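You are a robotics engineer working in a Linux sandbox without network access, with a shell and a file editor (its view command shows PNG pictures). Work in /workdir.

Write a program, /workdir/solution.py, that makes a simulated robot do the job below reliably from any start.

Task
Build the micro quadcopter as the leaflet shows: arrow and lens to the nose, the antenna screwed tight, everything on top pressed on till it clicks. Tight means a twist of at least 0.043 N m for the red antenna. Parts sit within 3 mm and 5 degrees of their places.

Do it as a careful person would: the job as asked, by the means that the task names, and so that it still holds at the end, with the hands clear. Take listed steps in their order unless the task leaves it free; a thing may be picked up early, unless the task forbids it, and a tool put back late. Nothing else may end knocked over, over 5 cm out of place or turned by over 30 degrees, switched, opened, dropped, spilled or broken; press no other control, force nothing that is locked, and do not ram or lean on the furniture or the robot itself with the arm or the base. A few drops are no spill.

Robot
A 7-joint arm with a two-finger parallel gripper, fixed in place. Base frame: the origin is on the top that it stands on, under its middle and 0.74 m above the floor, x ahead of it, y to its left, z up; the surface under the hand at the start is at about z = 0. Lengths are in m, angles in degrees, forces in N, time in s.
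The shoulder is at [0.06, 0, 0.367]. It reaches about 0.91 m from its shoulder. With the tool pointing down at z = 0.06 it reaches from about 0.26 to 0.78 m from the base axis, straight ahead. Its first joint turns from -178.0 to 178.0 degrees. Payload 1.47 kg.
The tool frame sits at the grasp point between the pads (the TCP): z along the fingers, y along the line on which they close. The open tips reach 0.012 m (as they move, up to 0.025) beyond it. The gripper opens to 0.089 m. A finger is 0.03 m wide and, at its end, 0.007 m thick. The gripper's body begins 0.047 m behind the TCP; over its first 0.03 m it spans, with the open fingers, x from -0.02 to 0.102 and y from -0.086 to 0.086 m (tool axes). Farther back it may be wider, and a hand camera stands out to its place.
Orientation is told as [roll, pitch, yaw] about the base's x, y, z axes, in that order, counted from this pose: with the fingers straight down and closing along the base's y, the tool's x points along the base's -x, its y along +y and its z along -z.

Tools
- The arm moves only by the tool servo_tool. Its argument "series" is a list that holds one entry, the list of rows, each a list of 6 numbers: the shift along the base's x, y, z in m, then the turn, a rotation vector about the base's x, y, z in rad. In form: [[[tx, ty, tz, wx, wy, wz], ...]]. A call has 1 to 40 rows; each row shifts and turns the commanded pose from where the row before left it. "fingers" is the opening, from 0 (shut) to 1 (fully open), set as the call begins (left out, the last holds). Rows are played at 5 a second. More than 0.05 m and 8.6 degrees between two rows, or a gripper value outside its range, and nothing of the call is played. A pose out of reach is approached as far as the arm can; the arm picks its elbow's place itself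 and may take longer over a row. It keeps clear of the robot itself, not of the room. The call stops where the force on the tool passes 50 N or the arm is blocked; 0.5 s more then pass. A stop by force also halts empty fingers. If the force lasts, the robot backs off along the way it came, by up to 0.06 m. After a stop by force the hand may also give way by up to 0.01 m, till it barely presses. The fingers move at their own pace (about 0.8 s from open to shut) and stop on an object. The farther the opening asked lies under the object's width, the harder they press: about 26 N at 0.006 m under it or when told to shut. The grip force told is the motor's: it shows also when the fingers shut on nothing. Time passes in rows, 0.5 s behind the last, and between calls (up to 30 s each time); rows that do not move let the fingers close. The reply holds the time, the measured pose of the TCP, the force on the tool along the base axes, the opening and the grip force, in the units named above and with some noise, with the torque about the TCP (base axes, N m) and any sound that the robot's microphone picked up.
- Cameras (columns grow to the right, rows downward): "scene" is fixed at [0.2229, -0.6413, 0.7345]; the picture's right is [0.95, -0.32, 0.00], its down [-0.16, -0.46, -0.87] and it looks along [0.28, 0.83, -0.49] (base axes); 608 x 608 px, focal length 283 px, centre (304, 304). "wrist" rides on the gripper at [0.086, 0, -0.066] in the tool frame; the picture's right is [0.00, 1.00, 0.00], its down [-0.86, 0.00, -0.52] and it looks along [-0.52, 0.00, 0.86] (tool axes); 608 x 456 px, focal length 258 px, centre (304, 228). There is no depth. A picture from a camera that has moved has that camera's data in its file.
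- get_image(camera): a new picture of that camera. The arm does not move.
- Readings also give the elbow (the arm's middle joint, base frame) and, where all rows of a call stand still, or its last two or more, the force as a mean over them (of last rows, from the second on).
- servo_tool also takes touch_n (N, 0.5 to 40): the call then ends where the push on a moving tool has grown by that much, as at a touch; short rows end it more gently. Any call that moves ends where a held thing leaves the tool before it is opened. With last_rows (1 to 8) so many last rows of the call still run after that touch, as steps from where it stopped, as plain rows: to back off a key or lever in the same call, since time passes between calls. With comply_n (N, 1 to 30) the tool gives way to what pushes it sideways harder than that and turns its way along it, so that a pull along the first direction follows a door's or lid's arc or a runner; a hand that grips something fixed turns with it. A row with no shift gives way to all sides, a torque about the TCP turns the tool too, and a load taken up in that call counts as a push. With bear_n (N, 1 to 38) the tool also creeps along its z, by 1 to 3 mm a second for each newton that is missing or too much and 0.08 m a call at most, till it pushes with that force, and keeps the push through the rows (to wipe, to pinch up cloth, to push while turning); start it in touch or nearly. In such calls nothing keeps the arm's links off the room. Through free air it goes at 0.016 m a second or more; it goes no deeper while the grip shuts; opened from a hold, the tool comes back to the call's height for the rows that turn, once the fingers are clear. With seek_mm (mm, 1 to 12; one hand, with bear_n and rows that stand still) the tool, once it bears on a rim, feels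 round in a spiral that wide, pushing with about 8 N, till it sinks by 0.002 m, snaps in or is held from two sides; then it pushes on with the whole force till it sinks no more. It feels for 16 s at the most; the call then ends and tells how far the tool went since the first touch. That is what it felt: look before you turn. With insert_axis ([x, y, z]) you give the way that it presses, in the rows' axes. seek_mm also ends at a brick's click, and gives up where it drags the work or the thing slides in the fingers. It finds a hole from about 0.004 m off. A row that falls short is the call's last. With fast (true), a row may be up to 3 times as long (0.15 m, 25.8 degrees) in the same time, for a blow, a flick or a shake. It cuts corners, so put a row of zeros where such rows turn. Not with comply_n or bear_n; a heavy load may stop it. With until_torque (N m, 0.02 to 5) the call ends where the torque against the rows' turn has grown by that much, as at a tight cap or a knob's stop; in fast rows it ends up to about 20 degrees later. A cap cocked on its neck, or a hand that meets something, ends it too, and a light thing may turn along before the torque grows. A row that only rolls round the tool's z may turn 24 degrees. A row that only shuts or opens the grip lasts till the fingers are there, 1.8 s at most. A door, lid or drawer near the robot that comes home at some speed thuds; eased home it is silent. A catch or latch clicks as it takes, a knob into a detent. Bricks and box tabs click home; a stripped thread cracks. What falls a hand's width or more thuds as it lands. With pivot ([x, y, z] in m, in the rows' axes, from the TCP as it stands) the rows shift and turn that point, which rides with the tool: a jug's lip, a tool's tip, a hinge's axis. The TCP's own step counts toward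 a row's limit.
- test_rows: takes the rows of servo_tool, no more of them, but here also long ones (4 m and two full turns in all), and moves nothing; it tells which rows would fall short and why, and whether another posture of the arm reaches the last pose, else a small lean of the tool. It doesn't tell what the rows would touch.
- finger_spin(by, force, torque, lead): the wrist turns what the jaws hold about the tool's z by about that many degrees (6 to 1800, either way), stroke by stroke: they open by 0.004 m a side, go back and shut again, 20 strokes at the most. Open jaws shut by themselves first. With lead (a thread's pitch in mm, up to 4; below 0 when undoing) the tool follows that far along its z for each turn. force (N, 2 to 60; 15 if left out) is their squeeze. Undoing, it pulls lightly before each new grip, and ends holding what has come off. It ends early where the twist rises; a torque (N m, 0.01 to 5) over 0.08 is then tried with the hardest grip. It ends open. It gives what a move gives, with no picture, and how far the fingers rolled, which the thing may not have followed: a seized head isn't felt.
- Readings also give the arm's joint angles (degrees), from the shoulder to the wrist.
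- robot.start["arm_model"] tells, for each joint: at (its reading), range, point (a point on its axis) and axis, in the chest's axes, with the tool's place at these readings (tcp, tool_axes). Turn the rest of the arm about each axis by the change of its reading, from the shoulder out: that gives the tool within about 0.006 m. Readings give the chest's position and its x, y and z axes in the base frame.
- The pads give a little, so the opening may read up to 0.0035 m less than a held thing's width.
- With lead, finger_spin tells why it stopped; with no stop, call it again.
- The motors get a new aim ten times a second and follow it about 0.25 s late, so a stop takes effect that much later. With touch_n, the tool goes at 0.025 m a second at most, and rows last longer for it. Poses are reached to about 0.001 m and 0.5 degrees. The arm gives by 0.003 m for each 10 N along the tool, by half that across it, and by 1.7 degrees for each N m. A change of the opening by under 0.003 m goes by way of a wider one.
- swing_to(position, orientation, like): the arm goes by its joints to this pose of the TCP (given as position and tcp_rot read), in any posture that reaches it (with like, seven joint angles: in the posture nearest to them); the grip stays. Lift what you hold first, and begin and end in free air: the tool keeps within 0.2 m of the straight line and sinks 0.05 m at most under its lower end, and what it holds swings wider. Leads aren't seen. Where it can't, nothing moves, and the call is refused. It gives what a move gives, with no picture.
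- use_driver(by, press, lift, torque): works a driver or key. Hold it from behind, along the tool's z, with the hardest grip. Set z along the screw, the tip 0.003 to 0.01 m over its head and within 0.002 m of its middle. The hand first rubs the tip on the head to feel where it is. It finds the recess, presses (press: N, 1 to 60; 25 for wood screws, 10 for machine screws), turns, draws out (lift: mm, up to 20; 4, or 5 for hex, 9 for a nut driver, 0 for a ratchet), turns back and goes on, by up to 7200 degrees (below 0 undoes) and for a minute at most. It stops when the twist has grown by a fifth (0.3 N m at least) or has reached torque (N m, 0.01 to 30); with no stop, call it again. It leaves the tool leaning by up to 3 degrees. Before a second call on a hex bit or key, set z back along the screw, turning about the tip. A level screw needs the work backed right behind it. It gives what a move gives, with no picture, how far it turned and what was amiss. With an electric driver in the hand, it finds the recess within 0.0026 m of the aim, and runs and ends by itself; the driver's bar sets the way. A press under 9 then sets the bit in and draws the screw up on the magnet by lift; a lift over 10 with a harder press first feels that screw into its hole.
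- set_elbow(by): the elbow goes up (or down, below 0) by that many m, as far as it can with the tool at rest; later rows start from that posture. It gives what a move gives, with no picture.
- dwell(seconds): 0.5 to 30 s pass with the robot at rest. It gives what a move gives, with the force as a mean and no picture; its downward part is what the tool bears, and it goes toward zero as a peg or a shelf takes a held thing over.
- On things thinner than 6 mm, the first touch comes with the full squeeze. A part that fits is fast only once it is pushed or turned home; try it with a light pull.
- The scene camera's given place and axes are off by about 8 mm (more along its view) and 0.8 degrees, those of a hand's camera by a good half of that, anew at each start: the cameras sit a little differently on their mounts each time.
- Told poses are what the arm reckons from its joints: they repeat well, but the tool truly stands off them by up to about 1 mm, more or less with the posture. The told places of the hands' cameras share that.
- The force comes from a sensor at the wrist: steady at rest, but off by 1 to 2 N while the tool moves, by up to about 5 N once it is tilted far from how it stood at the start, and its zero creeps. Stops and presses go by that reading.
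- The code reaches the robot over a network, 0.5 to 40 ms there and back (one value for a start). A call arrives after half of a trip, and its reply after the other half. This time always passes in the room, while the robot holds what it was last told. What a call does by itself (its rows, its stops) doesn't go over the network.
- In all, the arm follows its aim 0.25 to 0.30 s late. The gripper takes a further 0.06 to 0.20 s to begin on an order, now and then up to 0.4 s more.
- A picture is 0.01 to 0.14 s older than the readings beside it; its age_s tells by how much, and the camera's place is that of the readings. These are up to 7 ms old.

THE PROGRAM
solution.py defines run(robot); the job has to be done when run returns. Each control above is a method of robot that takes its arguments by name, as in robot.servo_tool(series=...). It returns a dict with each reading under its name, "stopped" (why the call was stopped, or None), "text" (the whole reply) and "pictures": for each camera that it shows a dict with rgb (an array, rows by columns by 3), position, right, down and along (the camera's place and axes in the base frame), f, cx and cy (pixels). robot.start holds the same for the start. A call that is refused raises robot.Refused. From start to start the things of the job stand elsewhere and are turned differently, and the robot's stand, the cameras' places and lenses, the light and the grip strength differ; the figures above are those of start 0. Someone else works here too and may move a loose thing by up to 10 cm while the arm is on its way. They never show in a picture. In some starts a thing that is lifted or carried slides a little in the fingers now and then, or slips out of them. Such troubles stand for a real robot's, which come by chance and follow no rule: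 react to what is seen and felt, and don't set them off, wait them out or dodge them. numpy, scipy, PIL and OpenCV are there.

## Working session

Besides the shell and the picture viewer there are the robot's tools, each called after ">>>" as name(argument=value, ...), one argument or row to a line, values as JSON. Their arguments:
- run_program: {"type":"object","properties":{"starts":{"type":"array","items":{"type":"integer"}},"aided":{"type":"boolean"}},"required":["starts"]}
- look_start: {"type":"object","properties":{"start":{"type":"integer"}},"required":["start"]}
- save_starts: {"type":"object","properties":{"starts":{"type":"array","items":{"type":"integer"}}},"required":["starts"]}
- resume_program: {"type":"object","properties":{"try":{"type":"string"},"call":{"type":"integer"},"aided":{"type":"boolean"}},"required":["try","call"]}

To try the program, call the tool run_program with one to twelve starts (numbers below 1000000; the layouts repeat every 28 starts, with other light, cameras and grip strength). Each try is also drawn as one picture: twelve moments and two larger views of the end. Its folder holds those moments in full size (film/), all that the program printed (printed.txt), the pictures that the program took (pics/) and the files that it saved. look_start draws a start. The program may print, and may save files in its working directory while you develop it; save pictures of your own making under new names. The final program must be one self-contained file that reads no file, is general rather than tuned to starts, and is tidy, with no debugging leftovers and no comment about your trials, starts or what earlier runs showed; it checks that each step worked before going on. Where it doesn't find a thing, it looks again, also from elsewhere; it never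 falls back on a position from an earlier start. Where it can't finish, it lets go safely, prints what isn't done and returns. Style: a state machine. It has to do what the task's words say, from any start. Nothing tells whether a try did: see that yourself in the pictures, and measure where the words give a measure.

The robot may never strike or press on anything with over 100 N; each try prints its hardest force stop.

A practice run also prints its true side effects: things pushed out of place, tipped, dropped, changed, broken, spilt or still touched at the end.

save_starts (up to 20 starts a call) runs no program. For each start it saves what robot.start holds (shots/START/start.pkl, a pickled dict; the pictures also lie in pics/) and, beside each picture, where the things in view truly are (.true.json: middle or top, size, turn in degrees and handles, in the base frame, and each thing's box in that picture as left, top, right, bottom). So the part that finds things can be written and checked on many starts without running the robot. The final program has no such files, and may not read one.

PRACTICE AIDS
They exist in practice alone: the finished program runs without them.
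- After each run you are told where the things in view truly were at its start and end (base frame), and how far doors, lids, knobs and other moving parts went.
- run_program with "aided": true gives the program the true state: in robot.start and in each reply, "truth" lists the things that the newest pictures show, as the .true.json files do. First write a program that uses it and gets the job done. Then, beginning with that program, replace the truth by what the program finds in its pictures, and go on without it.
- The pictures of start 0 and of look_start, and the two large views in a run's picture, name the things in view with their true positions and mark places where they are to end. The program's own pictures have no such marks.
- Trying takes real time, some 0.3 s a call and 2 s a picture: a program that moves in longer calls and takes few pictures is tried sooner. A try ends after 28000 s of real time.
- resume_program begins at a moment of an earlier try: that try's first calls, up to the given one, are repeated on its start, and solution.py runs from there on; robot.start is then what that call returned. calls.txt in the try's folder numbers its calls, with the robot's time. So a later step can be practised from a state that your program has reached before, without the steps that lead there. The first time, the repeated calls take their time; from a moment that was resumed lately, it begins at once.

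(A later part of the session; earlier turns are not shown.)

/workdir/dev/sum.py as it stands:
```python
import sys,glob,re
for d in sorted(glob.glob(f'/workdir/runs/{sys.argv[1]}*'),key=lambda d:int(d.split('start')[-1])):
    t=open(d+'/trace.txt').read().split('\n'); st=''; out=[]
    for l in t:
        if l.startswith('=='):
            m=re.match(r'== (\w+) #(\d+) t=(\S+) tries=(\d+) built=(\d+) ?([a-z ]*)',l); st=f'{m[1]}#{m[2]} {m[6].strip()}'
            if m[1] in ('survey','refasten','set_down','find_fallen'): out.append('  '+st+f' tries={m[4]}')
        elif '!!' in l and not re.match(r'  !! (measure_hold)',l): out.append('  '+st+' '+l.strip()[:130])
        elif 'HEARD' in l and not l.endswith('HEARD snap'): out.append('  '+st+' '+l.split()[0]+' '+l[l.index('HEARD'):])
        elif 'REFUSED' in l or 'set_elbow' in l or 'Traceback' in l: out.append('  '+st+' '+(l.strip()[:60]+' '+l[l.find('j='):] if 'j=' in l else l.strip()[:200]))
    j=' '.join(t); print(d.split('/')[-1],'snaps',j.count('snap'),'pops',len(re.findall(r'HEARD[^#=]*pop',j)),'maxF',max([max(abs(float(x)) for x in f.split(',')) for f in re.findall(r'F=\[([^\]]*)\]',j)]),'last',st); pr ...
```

>>> run_program(
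  starts=[165,193,148,149,150,151,152,153,154,155,156,157],
)

```text
start 165: the program ran to its end; ended at 809 s after 497 calls; force stops 0; side effects: none; picture: runs/059_start165/film.png
truly, at the start (base frame, m): green flight controller middle [0.288, -0.705, 0.007], turned -79.0 degrees; blue camera middle [0.345, -0.223, 0.028], turned 125.0 degrees; yellow cover middle [0.112, -0.466, 0.013], turned 128.0 degrees; slim purple battery middle [0.236, -0.612, 0.028], turned -80.0 degrees; red antenna middle [0.324, -0.138, 0.048], turned -41.0 degrees; white duct middle [0.205, -0.135, 0.029], turned -90.0 degrees; white duct middle [0.115, -0.353, 0.02], turned -126.0 degrees; white duct middle [0.224, -0.228, 0.029], turned -35.0 degrees; white duct middle [0.093, -0.21, 0.011], turned -79.0 degrees; orange propeller middle [0.137, -0.682, 0.007], turned -155.0 degrees; orange propeller middle [0.087, -0.621, 0.007], turned -109.0 degrees; green propeller middle [0.338, -0.719, 0.007], turned 157.0 degrees; green propeller middle [0.393, -0.43, 0.025], turned 121.0 degrees
truly, at the end (base frame, m): blue camera middle [0.229, -0.375, 0.047], turned -91.0 degrees; yellow cover middle [0.28, -0.375, 0.05], turned -90.0 degrees; slim purple battery middle [0.28, -0.375, 0.066], turned -90.0 degrees; red antenna middle [0.327, -0.375, 0.072], turned -69.0 degrees; white duct middle [0.238, -0.325, 0.048], turned 29.0 degrees; white duct middle [0.238, -0.425, 0.048], turned 29.0 degrees; white duct middle [0.322, -0.325, 0.048], turned -91.0 degrees; white duct middle [0.322, -0.425, 0.048], turned -90.0 degrees; orange propeller middle [0.238, -0.325, 0.058], turned 90.0 degrees; orange propeller middle [0.322, -0.425, 0.058],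 turned -90.0 degrees; green propeller middle [0.238, -0.425, 0.058], turned -89.0 degrees; green propeller middle [0.322, -0.325, 0.058], turned 90.0 degrees; carbon frame middle [0.28, -0.375, 0.042], turned -90.0 degrees; blue jig board middle [0.28, -0.375, 0.017], turned -90.0 degrees; quadcopter leaflet middle [0.545, -0.402, 0.133], turned -89.0 degrees
The quadcopter is built.
clock 809.3 calls 497 cpu 88 rss 385

start 193: the program ran to its end; ended at 819 s after 497 calls; force stops 0; side effects: none; picture: runs/059_start193/film.png
truly, at the start (base frame, m): green flight controller middle [0.287, -0.705, 0.007], turned -79.0 degrees; blue camera middle [0.344, -0.223, 0.028], turned 125.0 degrees; yellow cover middle [0.112, -0.466, 0.013], turned 128.0 degrees; slim purple battery middle [0.236, -0.612, 0.028], turned -80.0 degrees; red antenna middle [0.324, -0.138, 0.048], turned -41.0 degrees; white duct middle [0.205, -0.135, 0.029], turned -90.0 degrees; white duct middle [0.114, -0.353, 0.02], turned -126.0 degrees; white duct middle [0.224, -0.228, 0.029], turned -35.0 degrees; white duct middle [0.093, -0.21, 0.011], turned -79.0 degrees; orange propeller middle [0.137, -0.682, 0.007], turned -155.0 degrees; orange propeller middle [0.087, -0.621, 0.007], turned -109.0 degrees; green propeller middle [0.338, -0.719, 0.007], turned 157.0 degrees; green propeller middle [0.393, -0.43, 0.025], turned 121.0 degrees; carbon frame middle [0.28, -0.375, 0.042], turned -90.0 degrees; blue jig board middle [0.28, -0.375, 0.017], turned -90.0 degrees
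truly, at the end (base frame, m): blue camera middle [0.228, -0.375, 0.047], turned -90.0 degrees; yellow cover middle [0.28, -0.375, 0.05], turned -90.0 degrees; slim purple battery middle [0.28, -0.375, 0.066], turned -90.0 degrees; red antenna middle [0.327, -0.375, 0.072], turned -73.0 degrees; white duct middle [0.238, -0.325, 0.048], turned 30.0 degrees; white duct middle [0.238, -0.425, 0.048], turned 30.0 degrees; white duct middle [0.322, -0.325, 0.048], turned -90.0 degrees; white duct middle [0.322, -0.425, 0.048], turned -90.0 degrees; orange propeller middle [0.238, -0.325, 0.058], turned 90.0 degrees; orange propeller middle [0.322, -0.425, 0.058], turned -90.0 degrees; green propeller middle [0.322, -0.325, 0.058], turned 90.0 degrees; green propeller middle [0.238, -0.425, 0.058], turned 90.0 degrees; carbon frame middle [0.28, -0.375, 0.042], turned -90.0 degrees; blue jig board middle [0.28, -0.375, 0.017], turned -90.0 degrees; quadcopter leaflet middle [0.545, -0.402, 0.133], turned -89.0 degrees
The quadcopter is built.
clock 819.3 calls 497 cpu 91 rss 385

start 148: the program ran to its end; ended at 735 s after 430 calls; force stops 0; side effects: none; picture: runs/059_start148/film.png
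truly, at the start (base frame, m): green flight controller middle [0.508, 0.032, 0.025], turned -156.0 degrees; blue camera middle [0.396, -0.238, 0.01], turned -154.0 degrees; yellow cover middle [0.6, -0.127, 0.031], turned -131.0 degrees; slim purple battery middle [0.439, -0.223, 0.028], turned -138.0 degrees; red antenna middle [0.306, 0.074, 0.048], turned -15.0 degrees; white duct middle [0.24, 0.049, 0.029], turned -45.0 degrees; white duct middle [0.298, -0.062, 0.029], turned -104.0 degrees; white duct middle [0.368, 0.155, 0.029], turned -71.0 degrees; white duct middle [0.41, 0.045, 0.029], turned 89.0 degrees; orange propeller middle [0.702, -0.132, 0.025], turned 168.0 degrees; orange propeller middle [0.578, -0.294, 0.025], turned 145.0 degrees; green propeller middle [0.35, -0.145, 0.025], turned 45.0 degrees; green propeller middle [0.741, -0.238, 0.007], turned -160.0 degrees; carbon frame middle [0.463, -0.067, 0.042], turned -45.0 degrees; blue jig board middle [0.463, -0.067, 0.017], turned -45.0 degrees; quadcopter leaflet middle [0.588, 0.199, 0.133], turned -44.0 degrees
truly, at the end (base frame, m): blue camera middle [0.427, -0.104, 0.047], turned -45.0 degrees; yellow cover middle [0.464, -0.067, 0.05], turned -45.0 degrees; slim purple battery middle [0.464, -0.067, 0.066], turned -44.0 degrees; red antenna middle [0.497, -0.034, 0.072], turned -158.0 degrees; white duct middle [0.399, -0.062, 0.048], turned 75.0 degrees; white duct middle [0.529, -0.073, 0.048], turned 74.0 degrees; white duct middle [0.469, -0.132, 0.048], turned -164.0 degrees; white duct middle [0.458, -0.002, 0.048], turned -165.0 degrees; orange propeller middle [0.399, -0.062, 0.058], turned 135.0 degrees; orange propeller middle [0.529, -0.073, 0.058], turned 135.0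 degrees; green propeller middle [0.469, -0.132, 0.058], turned -44.0 degrees; green propeller middle [0.458, -0.002, 0.058], turned 135.0 degrees; carbon frame middle [0.464, -0.067, 0.042], turned -45.0 degrees; blue jig board middle [0.463, -0.067, 0.017], turned -45.0 degrees; quadcopter leaflet middle [0.588, 0.199, 0.133], turned -44.0 degrees
The quadcopter is built.
clock 734.5 calls 430 cpu 94 rss 388

start 149: the program ran to its end; ended at 704 s after 428 calls; force stops 0; side effects: none; picture: runs/059_start149/film.png
truly, at the start (base frame, m): green flight controller middle [0.371, 0.174, 0.025], turned -172.0 degrees; blue camera middle [0.596, 0.105, 0.01], turned 85.0 degrees; yellow cover middle [0.476, 0.117, 0.017], turned 120.0 degrees; slim purple battery middle [0.555, 0.189, 0.028], turned 84.0 degrees; red antenna middle [0.169, 0.396, 0.048], turned 35.0 degrees; white duct middle [0.185, 0.205, 0.029], turned 0.0 degrees; white duct middle [0.413, 0.386, 0.029], turned 81.0 degrees; white duct middle [0.172, 0.332, 0.029], turned 1.0 degrees; white duct middle [0.257, 0.106, 0.011], turned 9.0 degrees; orange propeller middle [0.685, 0.378, 0.025], turned 173.0 degrees; orange propeller middle [0.754, 0.167, 0.007], turned -22.0 degrees; green propeller middle [0.392, 0.106, 0.007], turned -67.0 degrees; green propeller middle [0.601, 0.236, 0.025], turned 161.0 degrees; carbon frame middle [0.425, 0.28, 0.042], turned 0.0 degrees; blue jig board middle [0.425, 0.28, 0.017], turned 0.0 degrees; landing pad middle [-0.07, 0.316, 0.001], its own corners [[-0.237, 0.159, 0.001], [0.09, 0.155, 0.001], [0.088, 0.485, 0.001], [-0.093, 0.375, 0.001]], 88% lying open
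truly, at the end (base frame, m): blue camera middle [0.425, 0.228, 0.047], turned -1.0 degrees; yellow cover middle [0.425, 0.28, 0.05], turned 180.0 degrees; slim purple battery middle [0.425, 0.28, 0.066], turned 0.0 degrees; red antenna middle [0.425, 0.327, 0.072], turned 5.0 degrees; white duct middle [0.475, 0.238, 0.048], turned 0.0 degrees; white duct middle [0.375, 0.322, 0.048], turned 0.0 degrees; white duct middle [0.375, 0.238, 0.048], turned 119.0 degrees; white duct middle [0.475, 0.322, 0.048], turned 0.0 degrees; orange propeller middle [0.475, 0.322, 0.058], turned 180.0 degrees; orange propeller middle [0.375, 0.238, 0.058], turned 0.0 degrees; green propeller middle [0.475, 0.238, 0.058], turned 1.0 degrees; green propeller middle [0.375, 0.322, 0.058], turned 180.0 degrees; carbon frame middle [0.425, 0.28, 0.042], turned 0.0 degrees; blue jig board middle [0.425, 0.28, 0.017], turned 0.0 degrees; quadcopter leaflet middle [0.458, 0.549, 0.133], turned -4.0 degrees
The quadcopter is built.
clock 703.9 calls 428 cpu 82 rss 383

start 150: the program ran to its end; ended at 782 s after 483 calls; force stops 0; side effects: none; picture: runs/059_start150/film.png
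truly, at the start (base frame, m): green flight controller middle [0.505, 0.131, 0.017], turned 127.0 degrees; blue camera middle [0.693, 0.219, 0.028], turned 27.0 degrees; yellow cover middle [0.679, 0.361, 0.031], turned 52.0 degrees; slim purple battery middle [0.791, 0.156, 0.009], turned 171.0 degrees; red antenna middle [0.169, 0.357, 0.03], turned 179.0 degrees; white duct middle [0.32, 0.344, 0.029], turned -121.0 degrees; white duct middle [0.59, 0.381, 0.029], turned -27.0 degrees; white duct middle [0.235, 0.305, 0.029], turned 0.0 degrees; white duct middle [0.335, 0.121, 0.022], turned 134.0 degrees; orange propeller middle [0.582, 0.115, 0.006], turned 98.0 degrees; orange propeller middle [0.565, 0.261, 0.025], turned 76.0 degrees; green propeller middle [0.8, 0.252, 0.007], turned -7.0 degrees; green propeller middle [0.708, 0.088, 0.007], turned 129.0 degrees; carbon frame middle [0.475, 0.28, 0.042], turned 0.0 degrees; blue jig board middle [0.475, 0.28, 0.017], turned 0.0 degrees
truly, at the end (base frame, m): blue camera middle [0.475, 0.228, 0.047], turned -1.0 degrees; yellow cover middle [0.475, 0.28, 0.05], turned -180.0 degrees; slim purple battery middle [0.475, 0.28, 0.066], turned 0.0 degrees; red antenna middle [0.475, 0.327, 0.072], turned 152.0 degrees; white duct middle [0.425, 0.238, 0.048], turned 0.0 degrees; white duct middle [0.425, 0.322, 0.048], turned 120.0 degrees; white duct middle [0.525, 0.238, 0.048], turned 119.0 degrees; white duct middle [0.525, 0.322, 0.048], turned 120.0 degrees; orange propeller middle [0.525, 0.322, 0.058], turned 180.0 degrees; orange propeller middle [0.425, 0.238, 0.058], turned 0.0 degrees; green propeller middle [0.525, 0.238, 0.058], turned 179.0 degrees; green propeller middle [0.425, 0.322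, 0.058], turned -180.0 degrees; carbon frame middle [0.475, 0.28, 0.042], turned 0.0 degrees; blue jig board middle [0.475, 0.28, 0.017], turned 0.0 degrees; quadcopter leaflet middle [0.49, 0.553, 0.133], turned -2.0 degrees
The quadcopter is built.
clock 781.9 calls 483 cpu 85 rss 388

start 151: the program ran to its end; ended at 697 s after 430 calls; force stops 0; side effects: none; picture: runs/059_start151/film.png
truly, at the start (base frame, m): green flight controller middle [0.764, 0.168, 0.025], turned 0.0 degrees; blue camera middle [0.487, 0.332, 0.028], turned 98.0 degrees; yellow cover middle [0.4, 0.219, 0.031], turned -49.0 degrees; slim purple battery middle [0.527, 0.119, 0.028], turned -104.0 degrees; red antenna middle [0.354, 0.342, 0.048], turned -94.0 degrees; white duct middle [0.285, 0.155, 0.029], turned 0.0 degrees; white duct middle [0.342, 0.074, 0.023], turned -43.0 degrees; white duct middle [0.275, 0.32, 0.029], turned 72.0 degrees; white duct middle [0.466, 0.04, 0.011], turned 168.0 degrees; orange propeller middle [0.408, 0.142, 0.025], turned -9.0 degrees; orange propeller middle [0.799, 0.242, 0.025], turned -45.0 degrees; green propeller middle [0.614, 0.128, 0.025], turned -47.0 degrees; green propeller middle [0.759, 0.352, 0.025], turned 89.0 degrees; carbon frame middle [0.525, 0.23, 0.042], turned 0.0 degrees; blue jig board middle [0.525, 0.23, 0.017], turned 0.0 degrees
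truly, at the end (base frame, m): blue camera middle [0.525, 0.178, 0.047], turned 0.0 degrees; yellow cover middle [0.525, 0.23, 0.05], turned 1.0 degrees; slim purple battery middle [0.525, 0.23, 0.066], turned 0.0 degrees; red antenna middle [0.525, 0.277, 0.072], turned -111.0 degrees; white duct middle [0.475, 0.188, 0.048], turned 1.0 degrees; white duct middle [0.475, 0.272, 0.048], turned 121.0 degrees; white duct middle [0.575, 0.188, 0.048], turned 0.0 degrees; white duct middle [0.575, 0.272, 0.048], turned 0.0 degrees; orange propeller middle [0.575, 0.272, 0.058], turned 0.0 degrees; orange propeller middle [0.475, 0.188, 0.058], turned 180.0 degrees; green propeller middle [0.575, 0.188, 0.058], turned 0.0 degrees; green propeller middle [0.475, 0.272, 0.058], turned 0.0 degrees; carbon frame middle [0.525, 0.23, 0.042], turned 0.0 degrees; blue jig board middle [0.525, 0.23, 0.017], turned 0.0 degrees; quadcopter leaflet middle [0.487, 0.508, 0.133], turned 0.0 degrees
The quadcopter is built.
clock 697.3 calls 430 cpu 83 rss 384

start 152: the program ran to its end; ended at 860 s after 552 calls; force stops 0; side effects: none; picture: runs/059_start152/film.png
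truly, at the start (base frame, m): green flight controller middle [0.501, 0.383, 0.025], turned 45.0 degrees; blue camera middle [0.674, 0.282, 0.028], turned -37.0 degrees; yellow cover middle [0.622, 0.35, 0.031], turned 168.0 degrees; slim purple battery middle [0.708, 0.356, 0.028], turned -166.0 degrees; red antenna middle [0.555, 0.257, 0.048], turned 71.0 degrees; white duct middle [0.252, 0.091, 0.011], turned 110.0 degrees; white duct middle [0.285, 0.205, 0.029], turned 0.0 degrees; white duct middle [0.185, 0.305, 0.029], turned 0.0 degrees; white duct middle [0.307, 0.339, 0.029], turned -56.0 degrees; orange propeller middle [0.35, 0.152, 0.025], turned 9.0 degrees; orange propeller middle [0.691, 0.184, 0.025], turned 146.0 degrees; green propeller middle [0.493, 0.175, 0.025], turned 12.0 degrees; green propeller middle [0.576, 0.101, 0.006], turned -179.0 degrees; grey wire reel middle [0.035, 0.649, 0.377], turned 180.0 degrees
truly, at the end (base frame, m): blue camera middle [0.425, 0.228, 0.047], turned 0.0 degrees; yellow cover middle [0.425, 0.28, 0.05], turned 180.0 degrees; slim purple battery middle [0.425, 0.28, 0.066], turned 0.0 degrees; red antenna middle [0.425, 0.327, 0.072], turned 88.0 degrees; white duct middle [0.475, 0.322, 0.048], turned 120.0 degrees; white duct middle [0.475, 0.238, 0.048], turned 119.0 degrees; white duct middle [0.375, 0.238, 0.048], turned 0.0 degrees; white duct middle [0.375, 0.322, 0.048], turned -119.0 degrees; orange propeller middle [0.375, 0.238, 0.058], turned 0.0 degrees; orange propeller middle [0.475, 0.322, 0.058], turned 180.0 degrees; green propeller middle [0.375, 0.322, 0.058], turned 0.0 degrees; green propeller middle [0.475, 0.238, 0.058], turned 0.0 degrees; carbon frame middle [0.425, 0.28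, 0.042], turned 0.0 degrees; blue jig board middle [0.425, 0.28, 0.017], turned 0.0 degrees; quadcopter leaflet middle [0.539, 0.545, 0.133], turned -4.0 degrees
CHECK: the orange propeller is not fast on its seat
The quadcopter is built.
clock 859.6 calls 552 cpu 158 rss 387

start 153: the program ran to its end; ended at 741 s after 462 calls; force stops 0; side effects: none; picture: runs/059_start153/film.png
truly, at the start (base frame, m): green flight controller middle [0.608, 0.041, 0.007], turned -69.0 degrees; blue camera middle [0.441, 0.059, 0.01], turned -114.0 degrees; yellow cover middle [0.72, 0.168, 0.031], turned -136.0 degrees; slim purple battery middle [0.501, 0.077, 0.021], turned -38.0 degrees; red antenna middle [0.253, 0.101, 0.048], turned 109.0 degrees; white duct middle [0.297, 0.331, 0.029], turned 175.0 degrees; white duct middle [0.287, 0.155, 0.029], turned -3.0 degrees; white duct middle [0.292, 0.238, 0.029], turned 173.0 degrees; white duct middle [0.312, 0.039, 0.011], turned -170.0 degrees; orange propeller middle [0.79, 0.278, 0.007], turned -131.0 degrees; orange propeller middle [0.725, 0.355, 0.025], turned -97.0 degrees; green propeller middle [0.618, 0.117, 0.025], turned -17.0 degrees; green propeller middle [0.606, 0.313, 0.025], turned -81.0 degrees; carbon frame middle [0.475, 0.23, 0.042], turned 0.0 degrees; blue jig board middle [0.475, 0.23, 0.017], turned 0.0 degrees; quadcopter leaflet middle [0.402, 0.503, 0.133], turned 3.0 degrees
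truly, at the end (base frame, m): blue camera middle [0.475, 0.178, 0.047], turned 0.0 degrees; yellow cover middle [0.475, 0.23, 0.05], turned 0.0 degrees; slim purple battery middle [0.475, 0.23, 0.066], turned 0.0 degrees; red antenna middle [0.475, 0.277, 0.072], turned 128.0 degrees; white duct middle [0.425, 0.272, 0.048], turned 119.0 degrees; white duct middle [0.425, 0.188, 0.048], turned 0.0 degrees; white duct middle [0.525, 0.188, 0.048], turned 120.0 degrees; white duct middle [0.525, 0.272, 0.048], turned -120.0 degrees; orange propeller middle [0.425, 0.188, 0.058], turned 0.0 degrees; orange propeller middle [0.525, 0.272, 0.058], turned 180.0 degrees; green propeller middle [0.525, 0.188, 0.058], turned 0.0 degrees; green propeller middle [0.425, 0.272, 0.058], turned -180.0 degrees; carbon frame middle [0.475, 0.23, 0.042], turned 0.0 degrees; blue jig board middle [0.475, 0.23, 0.017], turned 0.0 degrees; quadcopter leaflet middle [0.402, 0.503, 0.133], turned 3.0 degrees
GRIP: the fingers missed the duct
The quadcopter is built.
clock 741.2 calls 462 cpu 96 rss 385

start 154: the program ran to its end; ended at 805 s after 493 calls; force stops 0; side effects: none; picture: runs/059_start154/film.png
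truly, at the start (base frame, m): green flight controller middle [0.574, 0.311, 0.025], turned 136.0 degrees; blue camera middle [0.637, 0.362, 0.028], turned -70.0 degrees; yellow cover middle [0.781, 0.219, 0.017], turned 3.0 degrees; slim purple battery middle [0.637, 0.225, 0.028], turned -88.0 degrees; red antenna middle [0.543, 0.405, 0.048], turned -43.0 degrees; white duct middle [0.363, 0.093, 0.011], turned 169.0 degrees; white duct middle [0.31, 0.202, 0.029], turned -83.0 degrees; white duct middle [0.223, 0.38, 0.029], turned -103.0 degrees; white duct middle [0.353, 0.282, 0.029], turned -3.0 degrees; orange propeller middle [0.661, 0.285, 0.025], turned 65.0 degrees; orange propeller middle [0.661, 0.104, 0.007], turned -139.0 degrees; green propeller middle [0.586, 0.091, 0.007], turned 160.0 degrees; green propeller middle [0.425, 0.199, 0.025], turned 9.0 degrees
truly, at the end (base frame, m): blue camera middle [0.475, 0.228, 0.047], turned 0.0 degrees; yellow cover middle [0.475, 0.279, 0.05], turned 180.0 degrees; slim purple battery middle [0.475, 0.279, 0.066], turned 0.0 degrees; red antenna middle [0.475, 0.326, 0.072], turned -152.0 degrees; white duct middle [0.525, 0.237, 0.048], turned 119.0 degrees; white duct middle [0.425, 0.321, 0.048], turned -120.0 degrees; white duct middle [0.525, 0.321, 0.048], turned -120.0 degrees; white duct middle [0.425, 0.237, 0.048], turned 0.0 degrees; orange propeller middle [0.525, 0.321, 0.058], turned 0.0 degrees; orange propeller middle [0.425, 0.237, 0.058], turned -180.0 degrees; green propeller middle [0.425, 0.321, 0.058], turned -180.0 degrees; green propeller middle [0.525, 0.237, 0.058], turned -180.0 degrees; carbon frame middle [0.475, 0.279, 0.042], turned 0.0 degrees; blue jig board middle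 [0.475, 0.28, 0.017], turned 0.0 degrees; quadcopter leaflet middle [0.493, 0.56, 0.133], turned -2.0 degrees
GRIP: the duct has been moved
INSPECT: the duct is not where it was seen
The quadcopter is built.
clock 805.2 calls 493 cpu 101 rss 389

start 155: the program ran to its end; ended at 767 s after 455 calls; force stops 0; side effects: none; picture: runs/059_start155/film.png
truly, at the start (base frame, m): green flight controller middle [0.755, 0.331, 0.025], turned 144.0 degrees; blue camera middle [0.599, 0.098, 0.028], turned -180.0 degrees; yellow cover middle [0.793, 0.138, 0.013], turned 58.0 degrees; slim purple battery middle [0.744, 0.047, 0.01], turned 162.0 degrees; red antenna middle [0.332, 0.299, 0.048], turned 156.0 degrees; white duct middle [0.235, 0.155, 0.029], turned 0.0 degrees; white duct middle [0.502, 0.076, 0.023], turned 37.0 degrees; white duct middle [0.231, 0.304, 0.029], turned -156.0 degrees; white duct middle [0.335, 0.125, 0.029], turned -46.0 degrees; orange propeller middle [0.522, 0.326, 0.025], turned -16.0 degrees; orange propeller middle [0.636, 0.045, 0.007], turned 120.0 degrees; green propeller middle [0.821, 0.32, 0.007], turned -131.0 degrees; green propeller middle [0.668, 0.215, 0.025], turned 107.0 degrees
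truly, at the end (base frame, m): blue camera middle [0.475, 0.178, 0.047], turned 0.0 degrees; yellow cover middle [0.475, 0.23, 0.05], turned 180.0 degrees; slim purple battery middle [0.475, 0.23, 0.066], turned 0.0 degrees; red antenna middle [0.475, 0.277, 0.072], turned 143.0 degrees; white duct middle [0.425, 0.272, 0.048], turned 119.0 degrees; white duct middle [0.525, 0.188, 0.048], turned -1.0 degrees; white duct middle [0.425, 0.188, 0.048], turned 119.0 degrees; white duct middle [0.525, 0.272, 0.048], turned -120.0 degrees; orange propeller middle [0.425, 0.188, 0.058], turned 0.0 degrees; orange propeller middle [0.525, 0.272, 0.058], turned 180.0 degrees; green propeller middle [0.525, 0.188, 0.058], turned -180.0 degrees; green propeller middle [0.425, 0.272, 0.058], turned 0.0 degrees; carbon frame middle [0.475, 0.23, 0.042], turned 0.0 degrees; blue jig board middle [0.475, 0.23, 0.017], turned 0.0 degrees; quadcopter leaflet middle [0.577, 0.505, 0.133], turned -1.0 degrees
GRIP: the fingers missed the duct
INSPECT: the duct is not where it was seen
The quadcopter is built.
clock 767.2 calls 455 cpu 88 rss 384

start 156: the program ran to its end; ended at 719 s after 440 calls; force stops 0; side effects: none; picture: runs/059_start156/film.png
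truly, at the start (base frame, m): green flight controller middle [0.523, 0.287, 0.025], turned -136.0 degrees; blue camera middle [0.777, 0.264, 0.01], turned 137.0 degrees; yellow cover middle [0.595, 0.24, 0.031], turned 53.0 degrees; slim purple battery middle [0.459, 0.162, 0.028], turned 135.0 degrees; red antenna middle [0.113, 0.338, 0.03], turned 79.0 degrees; white duct middle [0.185, 0.205, 0.029], turned 0.0 degrees; white duct middle [0.284, 0.155, 0.029], turned -75.0 degrees; white duct middle [0.185, 0.305, 0.029], turned 0.0 degrees; white duct middle [0.237, 0.383, 0.029], turned -171.0 degrees; orange propeller middle [0.314, 0.255, 0.025], turned 144.0 degrees; orange propeller middle [0.634, 0.092, 0.007], turned -43.0 degrees; green propeller middle [0.768, 0.352, 0.007], turned 35.0 degrees; green propeller middle [0.688, 0.158, 0.025], turned 157.0 degrees; quadcopter leaflet middle [0.361, 0.555, 0.133], turned 3.0 degrees; carbon frame middle [0.425, 0.28, 0.042], turned 0.0 degrees; blue jig board middle [0.425, 0.28, 0.017], turned 0.0 degrees
truly, at the end (base frame, m): blue camera middle [0.425, 0.228, 0.047], turned -1.0 degrees; yellow cover middle [0.425, 0.279, 0.05], turned -180.0 degrees; slim purple battery middle [0.425, 0.279, 0.066], turned 0.0 degrees; red antenna middle [0.425, 0.326, 0.072], turned 50.0 degrees; white duct middle [0.475, 0.237, 0.048], turned 0.0 degrees; white duct middle [0.475, 0.321, 0.048], turned -120.0 degrees; white duct middle [0.375, 0.238, 0.048], turned -1.0 degrees; white duct middle [0.375, 0.322, 0.048], turned 120.0 degrees; orange propeller middle [0.475, 0.321, 0.058], turned -180.0 degrees; orange propeller middle [0.375, 0.238, 0.058], turned 0.0 degrees; green propeller middle [0.375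, 0.322, 0.058], turned 0.0 degrees; green propeller middle [0.475, 0.237, 0.058], turned 180.0 degrees; carbon frame middle [0.425, 0.279, 0.042], turned 0.0 degrees; blue jig board middle [0.425, 0.28, 0.017], turned 0.0 degrees; quadcopter leaflet middle [0.361, 0.555, 0.133], turned 3.0 degrees
The quadcopter is built.
clock 718.9 calls 440 cpu 81 rss 384

start 157: the program ran to its end; ended at 1469 s after 1000 calls; force stops 0; side effects: none; picture: runs/059_start157/film.png
truly, at the start (base frame, m): green flight controller middle [0.65, 0.288, 0.025], turned -18.0 degrees; blue camera middle [0.207, 0.366, 0.028], turned 122.0 degrees; yellow cover middle [0.518, 0.114, 0.024], turned -21.0 degrees; slim purple battery middle [0.701, 0.114, 0.009], turned 117.0 degrees; red antenna middle [0.611, 0.389, 0.048], turned 140.0 degrees; white duct middle [0.425, 0.097, 0.011], turned 5.0 degrees; white duct middle [0.305, 0.317, 0.029], turned -45.0 degrees; white duct middle [0.185, 0.305, 0.029], turned 0.0 degrees; white duct middle [0.332, 0.106, 0.011], turned -118.0 degrees; orange propeller middle [0.745, 0.217, 0.007], turned 3.0 degrees; orange propeller middle [0.615, 0.119, 0.007], turned -2.0 degrees; green propeller middle [0.443, 0.382, 0.025], turned 124.0 degrees; green propeller middle [0.666, 0.396, 0.025], turned -98.0 degrees; carbon frame middle [0.425, 0.28, 0.042], turned 0.0 degrees; blue jig board middle [0.425, 0.28, 0.017], turned 0.0 degrees
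truly, at the end (base frame, m): blue camera middle [0.425, 0.228, 0.047], turned -1.0 degrees; yellow cover middle [0.425, 0.279, 0.05], turned 0.0 degrees; slim purple battery middle [0.425, 0.279, 0.066], turned -1.0 degrees; red antenna middle [0.425, 0.326, 0.072], turned 33.0 degrees; white duct middle [0.475, 0.321, 0.048], turned 0.0 degrees; white duct middle [0.375, 0.322, 0.048], turned -120.0 degrees; white duct middle [0.375, 0.238, 0.048], turned -1.0 degrees; white duct middle [0.475, 0.237, 0.048], turned -1.0 degrees; orange propeller middle [0.487, 0.25, 0.044], turned -36.0 degrees; orange propeller middle [0.375, 0.238, 0.058], turned 0.0 degrees; green propeller middle [0.375, 0.322, 0.058], turned -180.0 degrees; green propeller middle [0.475, 0.237, 0.058], turned 180.0 degrees; carbon frame middle [0.425, 0.279, 0.042], turned 0.0 degrees; blue jig board middle [0.425, 0.28, 0.017], turned 0.0 degrees; quadcopter leaflet middle [0.367, 0.547, 0.133], turned -4.0 degrees
SEAT: the flight controller slipped out of the fingers
SEAT: the orange propeller slipped out of the fingers
GRIP: the orange propeller slipped out of the fingers
INSPECT: the orange propeller is not where it was seen
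SET_DOWN: the orange propeller slipped out of the fingers
GRIP: the orange propeller is not in the fingers as it should be
INSPECT: the orange propeller is not where it was seen
INSPECT: the orange propeller is not where it was seen
INSPECT: the orange propeller is not where it was seen
INSPECT: the orange propeller is not where it was seen
INSPECT: the orange propeller is not where it was seen
Not done: orange propeller.
clock 1469.4 calls 1000 cpu 514 rss 406
```

```bash
cd /workdir && export OMP_NUM_THREADS=1 OPENBLAS_NUM_THREADS=1 && python dev/sum.py 059 | grep -v set_elbow | cut -c1-200 | head -90
```

```text
059_start148 snaps 11 pops 0 maxF 9.5 last finish#428 
059_start149 snaps 11 pops 0 maxF 11.3 last finish#426 
  inspect#278 duct !! straighten [87.9, 13.8, -55.3, 155.0, 19.9, 39.0, 88.5] vs [ 28.   7.  -0. 156.  -0.  37. 103.]
059_start150 snaps 11 pops 0 maxF 10.5 last finish#481 
  set_down#152 battery tries=0
  set_down#448 orange propeller tries=0
059_start151 snaps 11 pops 0 maxF 10.9 last finish#428 
059_start152 snaps 13 pops 2 maxF 12.2 last finish#550 
  seat#321 orange propeller #345 HEARD pop
  seat#321 orange propeller #349 HEARD pop
  check#351 orange propeller !! check: the orange propeller is not fast on its seat
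  set_down#379 orange propeller tries=1
  set_down#462 green propeller tries=0
  set_down#514 orange propeller tries=0
059_start153 snaps 11 pops 0 maxF 10.7 last finish#460 
  set_down#167 antenna tries=0
  grip#216 duct !! grip: the fingers missed the duct
059_start154 snaps 11 pops 0 maxF 10.2 last finish#491 
  set_down#106 cover tries=0
  grip#282 duct !! grip: the duct has been moved
  inspect#317 duct !! inspect: the duct is not where it was seen
  set_down#427 green propeller tries=0
059_start155 snaps 11 pops 0 maxF 12.4 last finish#453 
  grip#258 duct !! grip: the fingers missed the duct
  inspect#299 duct !! inspect: the duct is not where it was seen
059_start156 snaps 11 pops 0 maxF 11.6 last finish#438 
059_start157 snaps 12 pops 2 maxF 11.8 last finish#998 
  seat#43 flight controller !! seat: the flight controller slipped out of the fingers
  find_fallen#45 flight controller tries=1
  set_down#146 cover tries=0
  set_down#197 battery tries=0
  press#227 battery #232 HEARD snap, pop
  refasten#234  tries=0
  seat#432 orange propeller #434 HEARD thud
  seat#432 orange propeller !! seat: the orange propeller slipped out of the fingers
  find_fallen#434 orange propeller tries=1
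  grip#459 orange propeller !! grip: the orange propeller slipped out of the fingers
  find_fallen#468 orange propeller tries=2
  unfasten#493 duct #501 HEARD pop
  set_down#502 duct tries=3
  inspect#515 orange propeller !! inspect: the orange propeller is not where it was seen
  set_down#555 duct tries=6
  set_down#609 orange propeller tries=0
  set_down#609 orange propeller !! set_down: the orange propeller slipped out of the fingers
  find_fallen#611 orange propeller tries=2
  set_down#635 orange propeller tries=2
  set_down#661 orange propeller tries=3
  grip#678 orange propeller !! grip: the orange propeller is not in the fingers as it should be
  set_down#687 orange propeller tries=5
  set_down#709 orange propeller tries=6
  inspect#811 orange propeller !! inspect: the orange propeller is not where it was seen
  survey#817  tries=1
  inspect#833 orange propeller !! inspect: the orange propeller is not where it was seen
  survey#846  tries=4
  inspect#859 orange propeller !! inspect: the orange propeller is not where it was seen
  inspect#872 orange propeller !! inspect: the orange propeller is not where it was seen
  survey#881  tries=8
  inspect#898 orange propeller !! inspect: the orange propeller is not where it was seen
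  survey#983  tries=11
059_start165 snaps 11 pops 0 maxF 11.9 last finish#495 
  set_down#51 flight controller tries=0
  set_down#80 flight controller tries=1
  inspect#290 duct !! straighten [-3.2, 16.6, -55.0, 151.5, -93.3, 8.5, -37.5] vs [-58.   9.   0. 152. -96.  21. -40.]
059_start193 snaps 11 pops 0 maxF 12.0 last finish#495 
  set_down#51 flight controller tries=0
  set_down#81 flight controller tries=1
  grip#223 antenna !! straighten [-77.6, -9.0, 53.1, 162.4, 18.4, 24.3, 78.4] vs [-29.  -6.  -0. 163.   0.  23.  91.]
```

```bash
cd /workdir && grep -n "^==\|!!\|discover\|grip_for\|hold moved\|confirm\|on_seat\|^     " runs/059_start157/trace.txt | awk -F: '$1>0' | sed -n '/built=12/,$p' | cut -c1-170 | head -150
```

```text
935:== choose #811 t=1298.4 tries=0 built=12 
936:== inspect #811 t=1298.4 tries=0 built=12 orange propeller (597.1,231.6,35.3) tilt 141.9 yaw -42.6 score 0.61
941:  discover 0.5s missing 1 frame (425.2,278.3,26.0) tilt 0.0 yaw -0.1
942:  !! inspect: the orange propeller is not where it was seen
943:== choose #817 t=1305.3 tries=1 built=12 orange propeller (597.1,231.6,35.3) tilt 141.9 yaw -42.6 score 0.61
944:== survey #817 t=1305.3 tries=1 built=12 
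956:  discover 4.4s missing 0 frame (425.2,278.3,26.0) tilt 0.0 yaw -0.1
957:     orange propeller (84.2,246.1,0.1) tilt 0.0 yaw 92.5 0.33
958:== choose #833 t=1323.7 tries=3 built=12 
959:== inspect #833 t=1323.7 tries=3 built=12 orange propeller (84.2,246.1,0.1) tilt 0.0 yaw 92.5 score 0.33
969:  discover 4.5s missing 1 frame (425.2,278.3,26.0) tilt 0.0 yaw -0.1
970:  !! inspect: the orange propeller is not where it was seen
971:== choose #846 t=1350.2 tries=4 built=12 orange propeller (84.2,246.1,0.1) tilt 0.0 yaw 92.5 score 0.33
972:== survey #846 t=1350.2 tries=4 built=12 
982:  discover 4.8s missing 0 frame (425.2,278.3,26.0) tilt 0.0 yaw -0.1
983:     orange propeller (91.1,461.1,0.0) tilt 30.2 yaw 104.6 0.42
984:== choose #859 t=1368.9 tries=6 built=12 
985:== inspect #859 t=1368.9 tries=6 built=12 orange propeller (91.1,461.1,0.0) tilt 30.2 yaw 104.6 score 0.42
995:  discover 5.1s missing 0 frame (425.2,278.3,26.0) tilt 0.0 yaw -0.1
996:     orange propeller (-66.1,470.7,5.8) tilt 90.0 yaw 17.7 0.36
997:  !! inspect: the orange propeller is not where it was seen
998:== choose #872 t=1390.0 tries=7 built=12 orange propeller (91.1,461.1,0.0) tilt 30.2 yaw 104.6 score 0.42
999:== inspect #872 t=1390.0 tries=7 built=12 orange propeller (-66.1,470.7,5.8) tilt 90.0 yaw 17.7 score 0.36
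1006:  discover 5.5s missing 1 frame (425.2,278.3,26.0) tilt 0.0 yaw -0.1
1007:  !! inspect: the orange propeller is not where it was seen
1008:== choose #881 t=1405.7 tries=8 built=12 orange propeller (-66.1,470.7,5.8) tilt 90.0 yaw 17.7 score 0.36
1009:== survey #881 t=1405.7 tries=8 built=12 
1022:  discover 1.9s missing 0 frame (425.2,278.3,26.0) tilt 0.0 yaw -0.1
1023:     orange propeller (-93.3,180.3,2.9) tilt 15.4 yaw 144.3 0.52
1024:== choose #898 t=1430.9 tries=10 built=12 
1025:== inspect #898 t=1430.9 tries=10 built=12 orange propeller (-93.3,180.3,2.9) tilt 15.4 yaw 144.3 score 0.52
1111:  !! inspect: the orange propeller is not where it was seen
1112:== choose #983 t=1439.6 tries=11 built=12 orange propeller (-93.3,180.3,2.9) tilt 15.4 yaw 144.3 score 0.52
1113:== survey #983 t=1439.6 tries=11 built=12 
1124:  discover 5.8s missing 0 frame (425.2,278.3,26.0) tilt 0.0 yaw -0.1
1125:     orange propeller (-24.6,430.0,4.0) tilt 30.8 yaw -34.7 0.39
1126:== finish #998 t=1461.0 tries=13 built=12 
```

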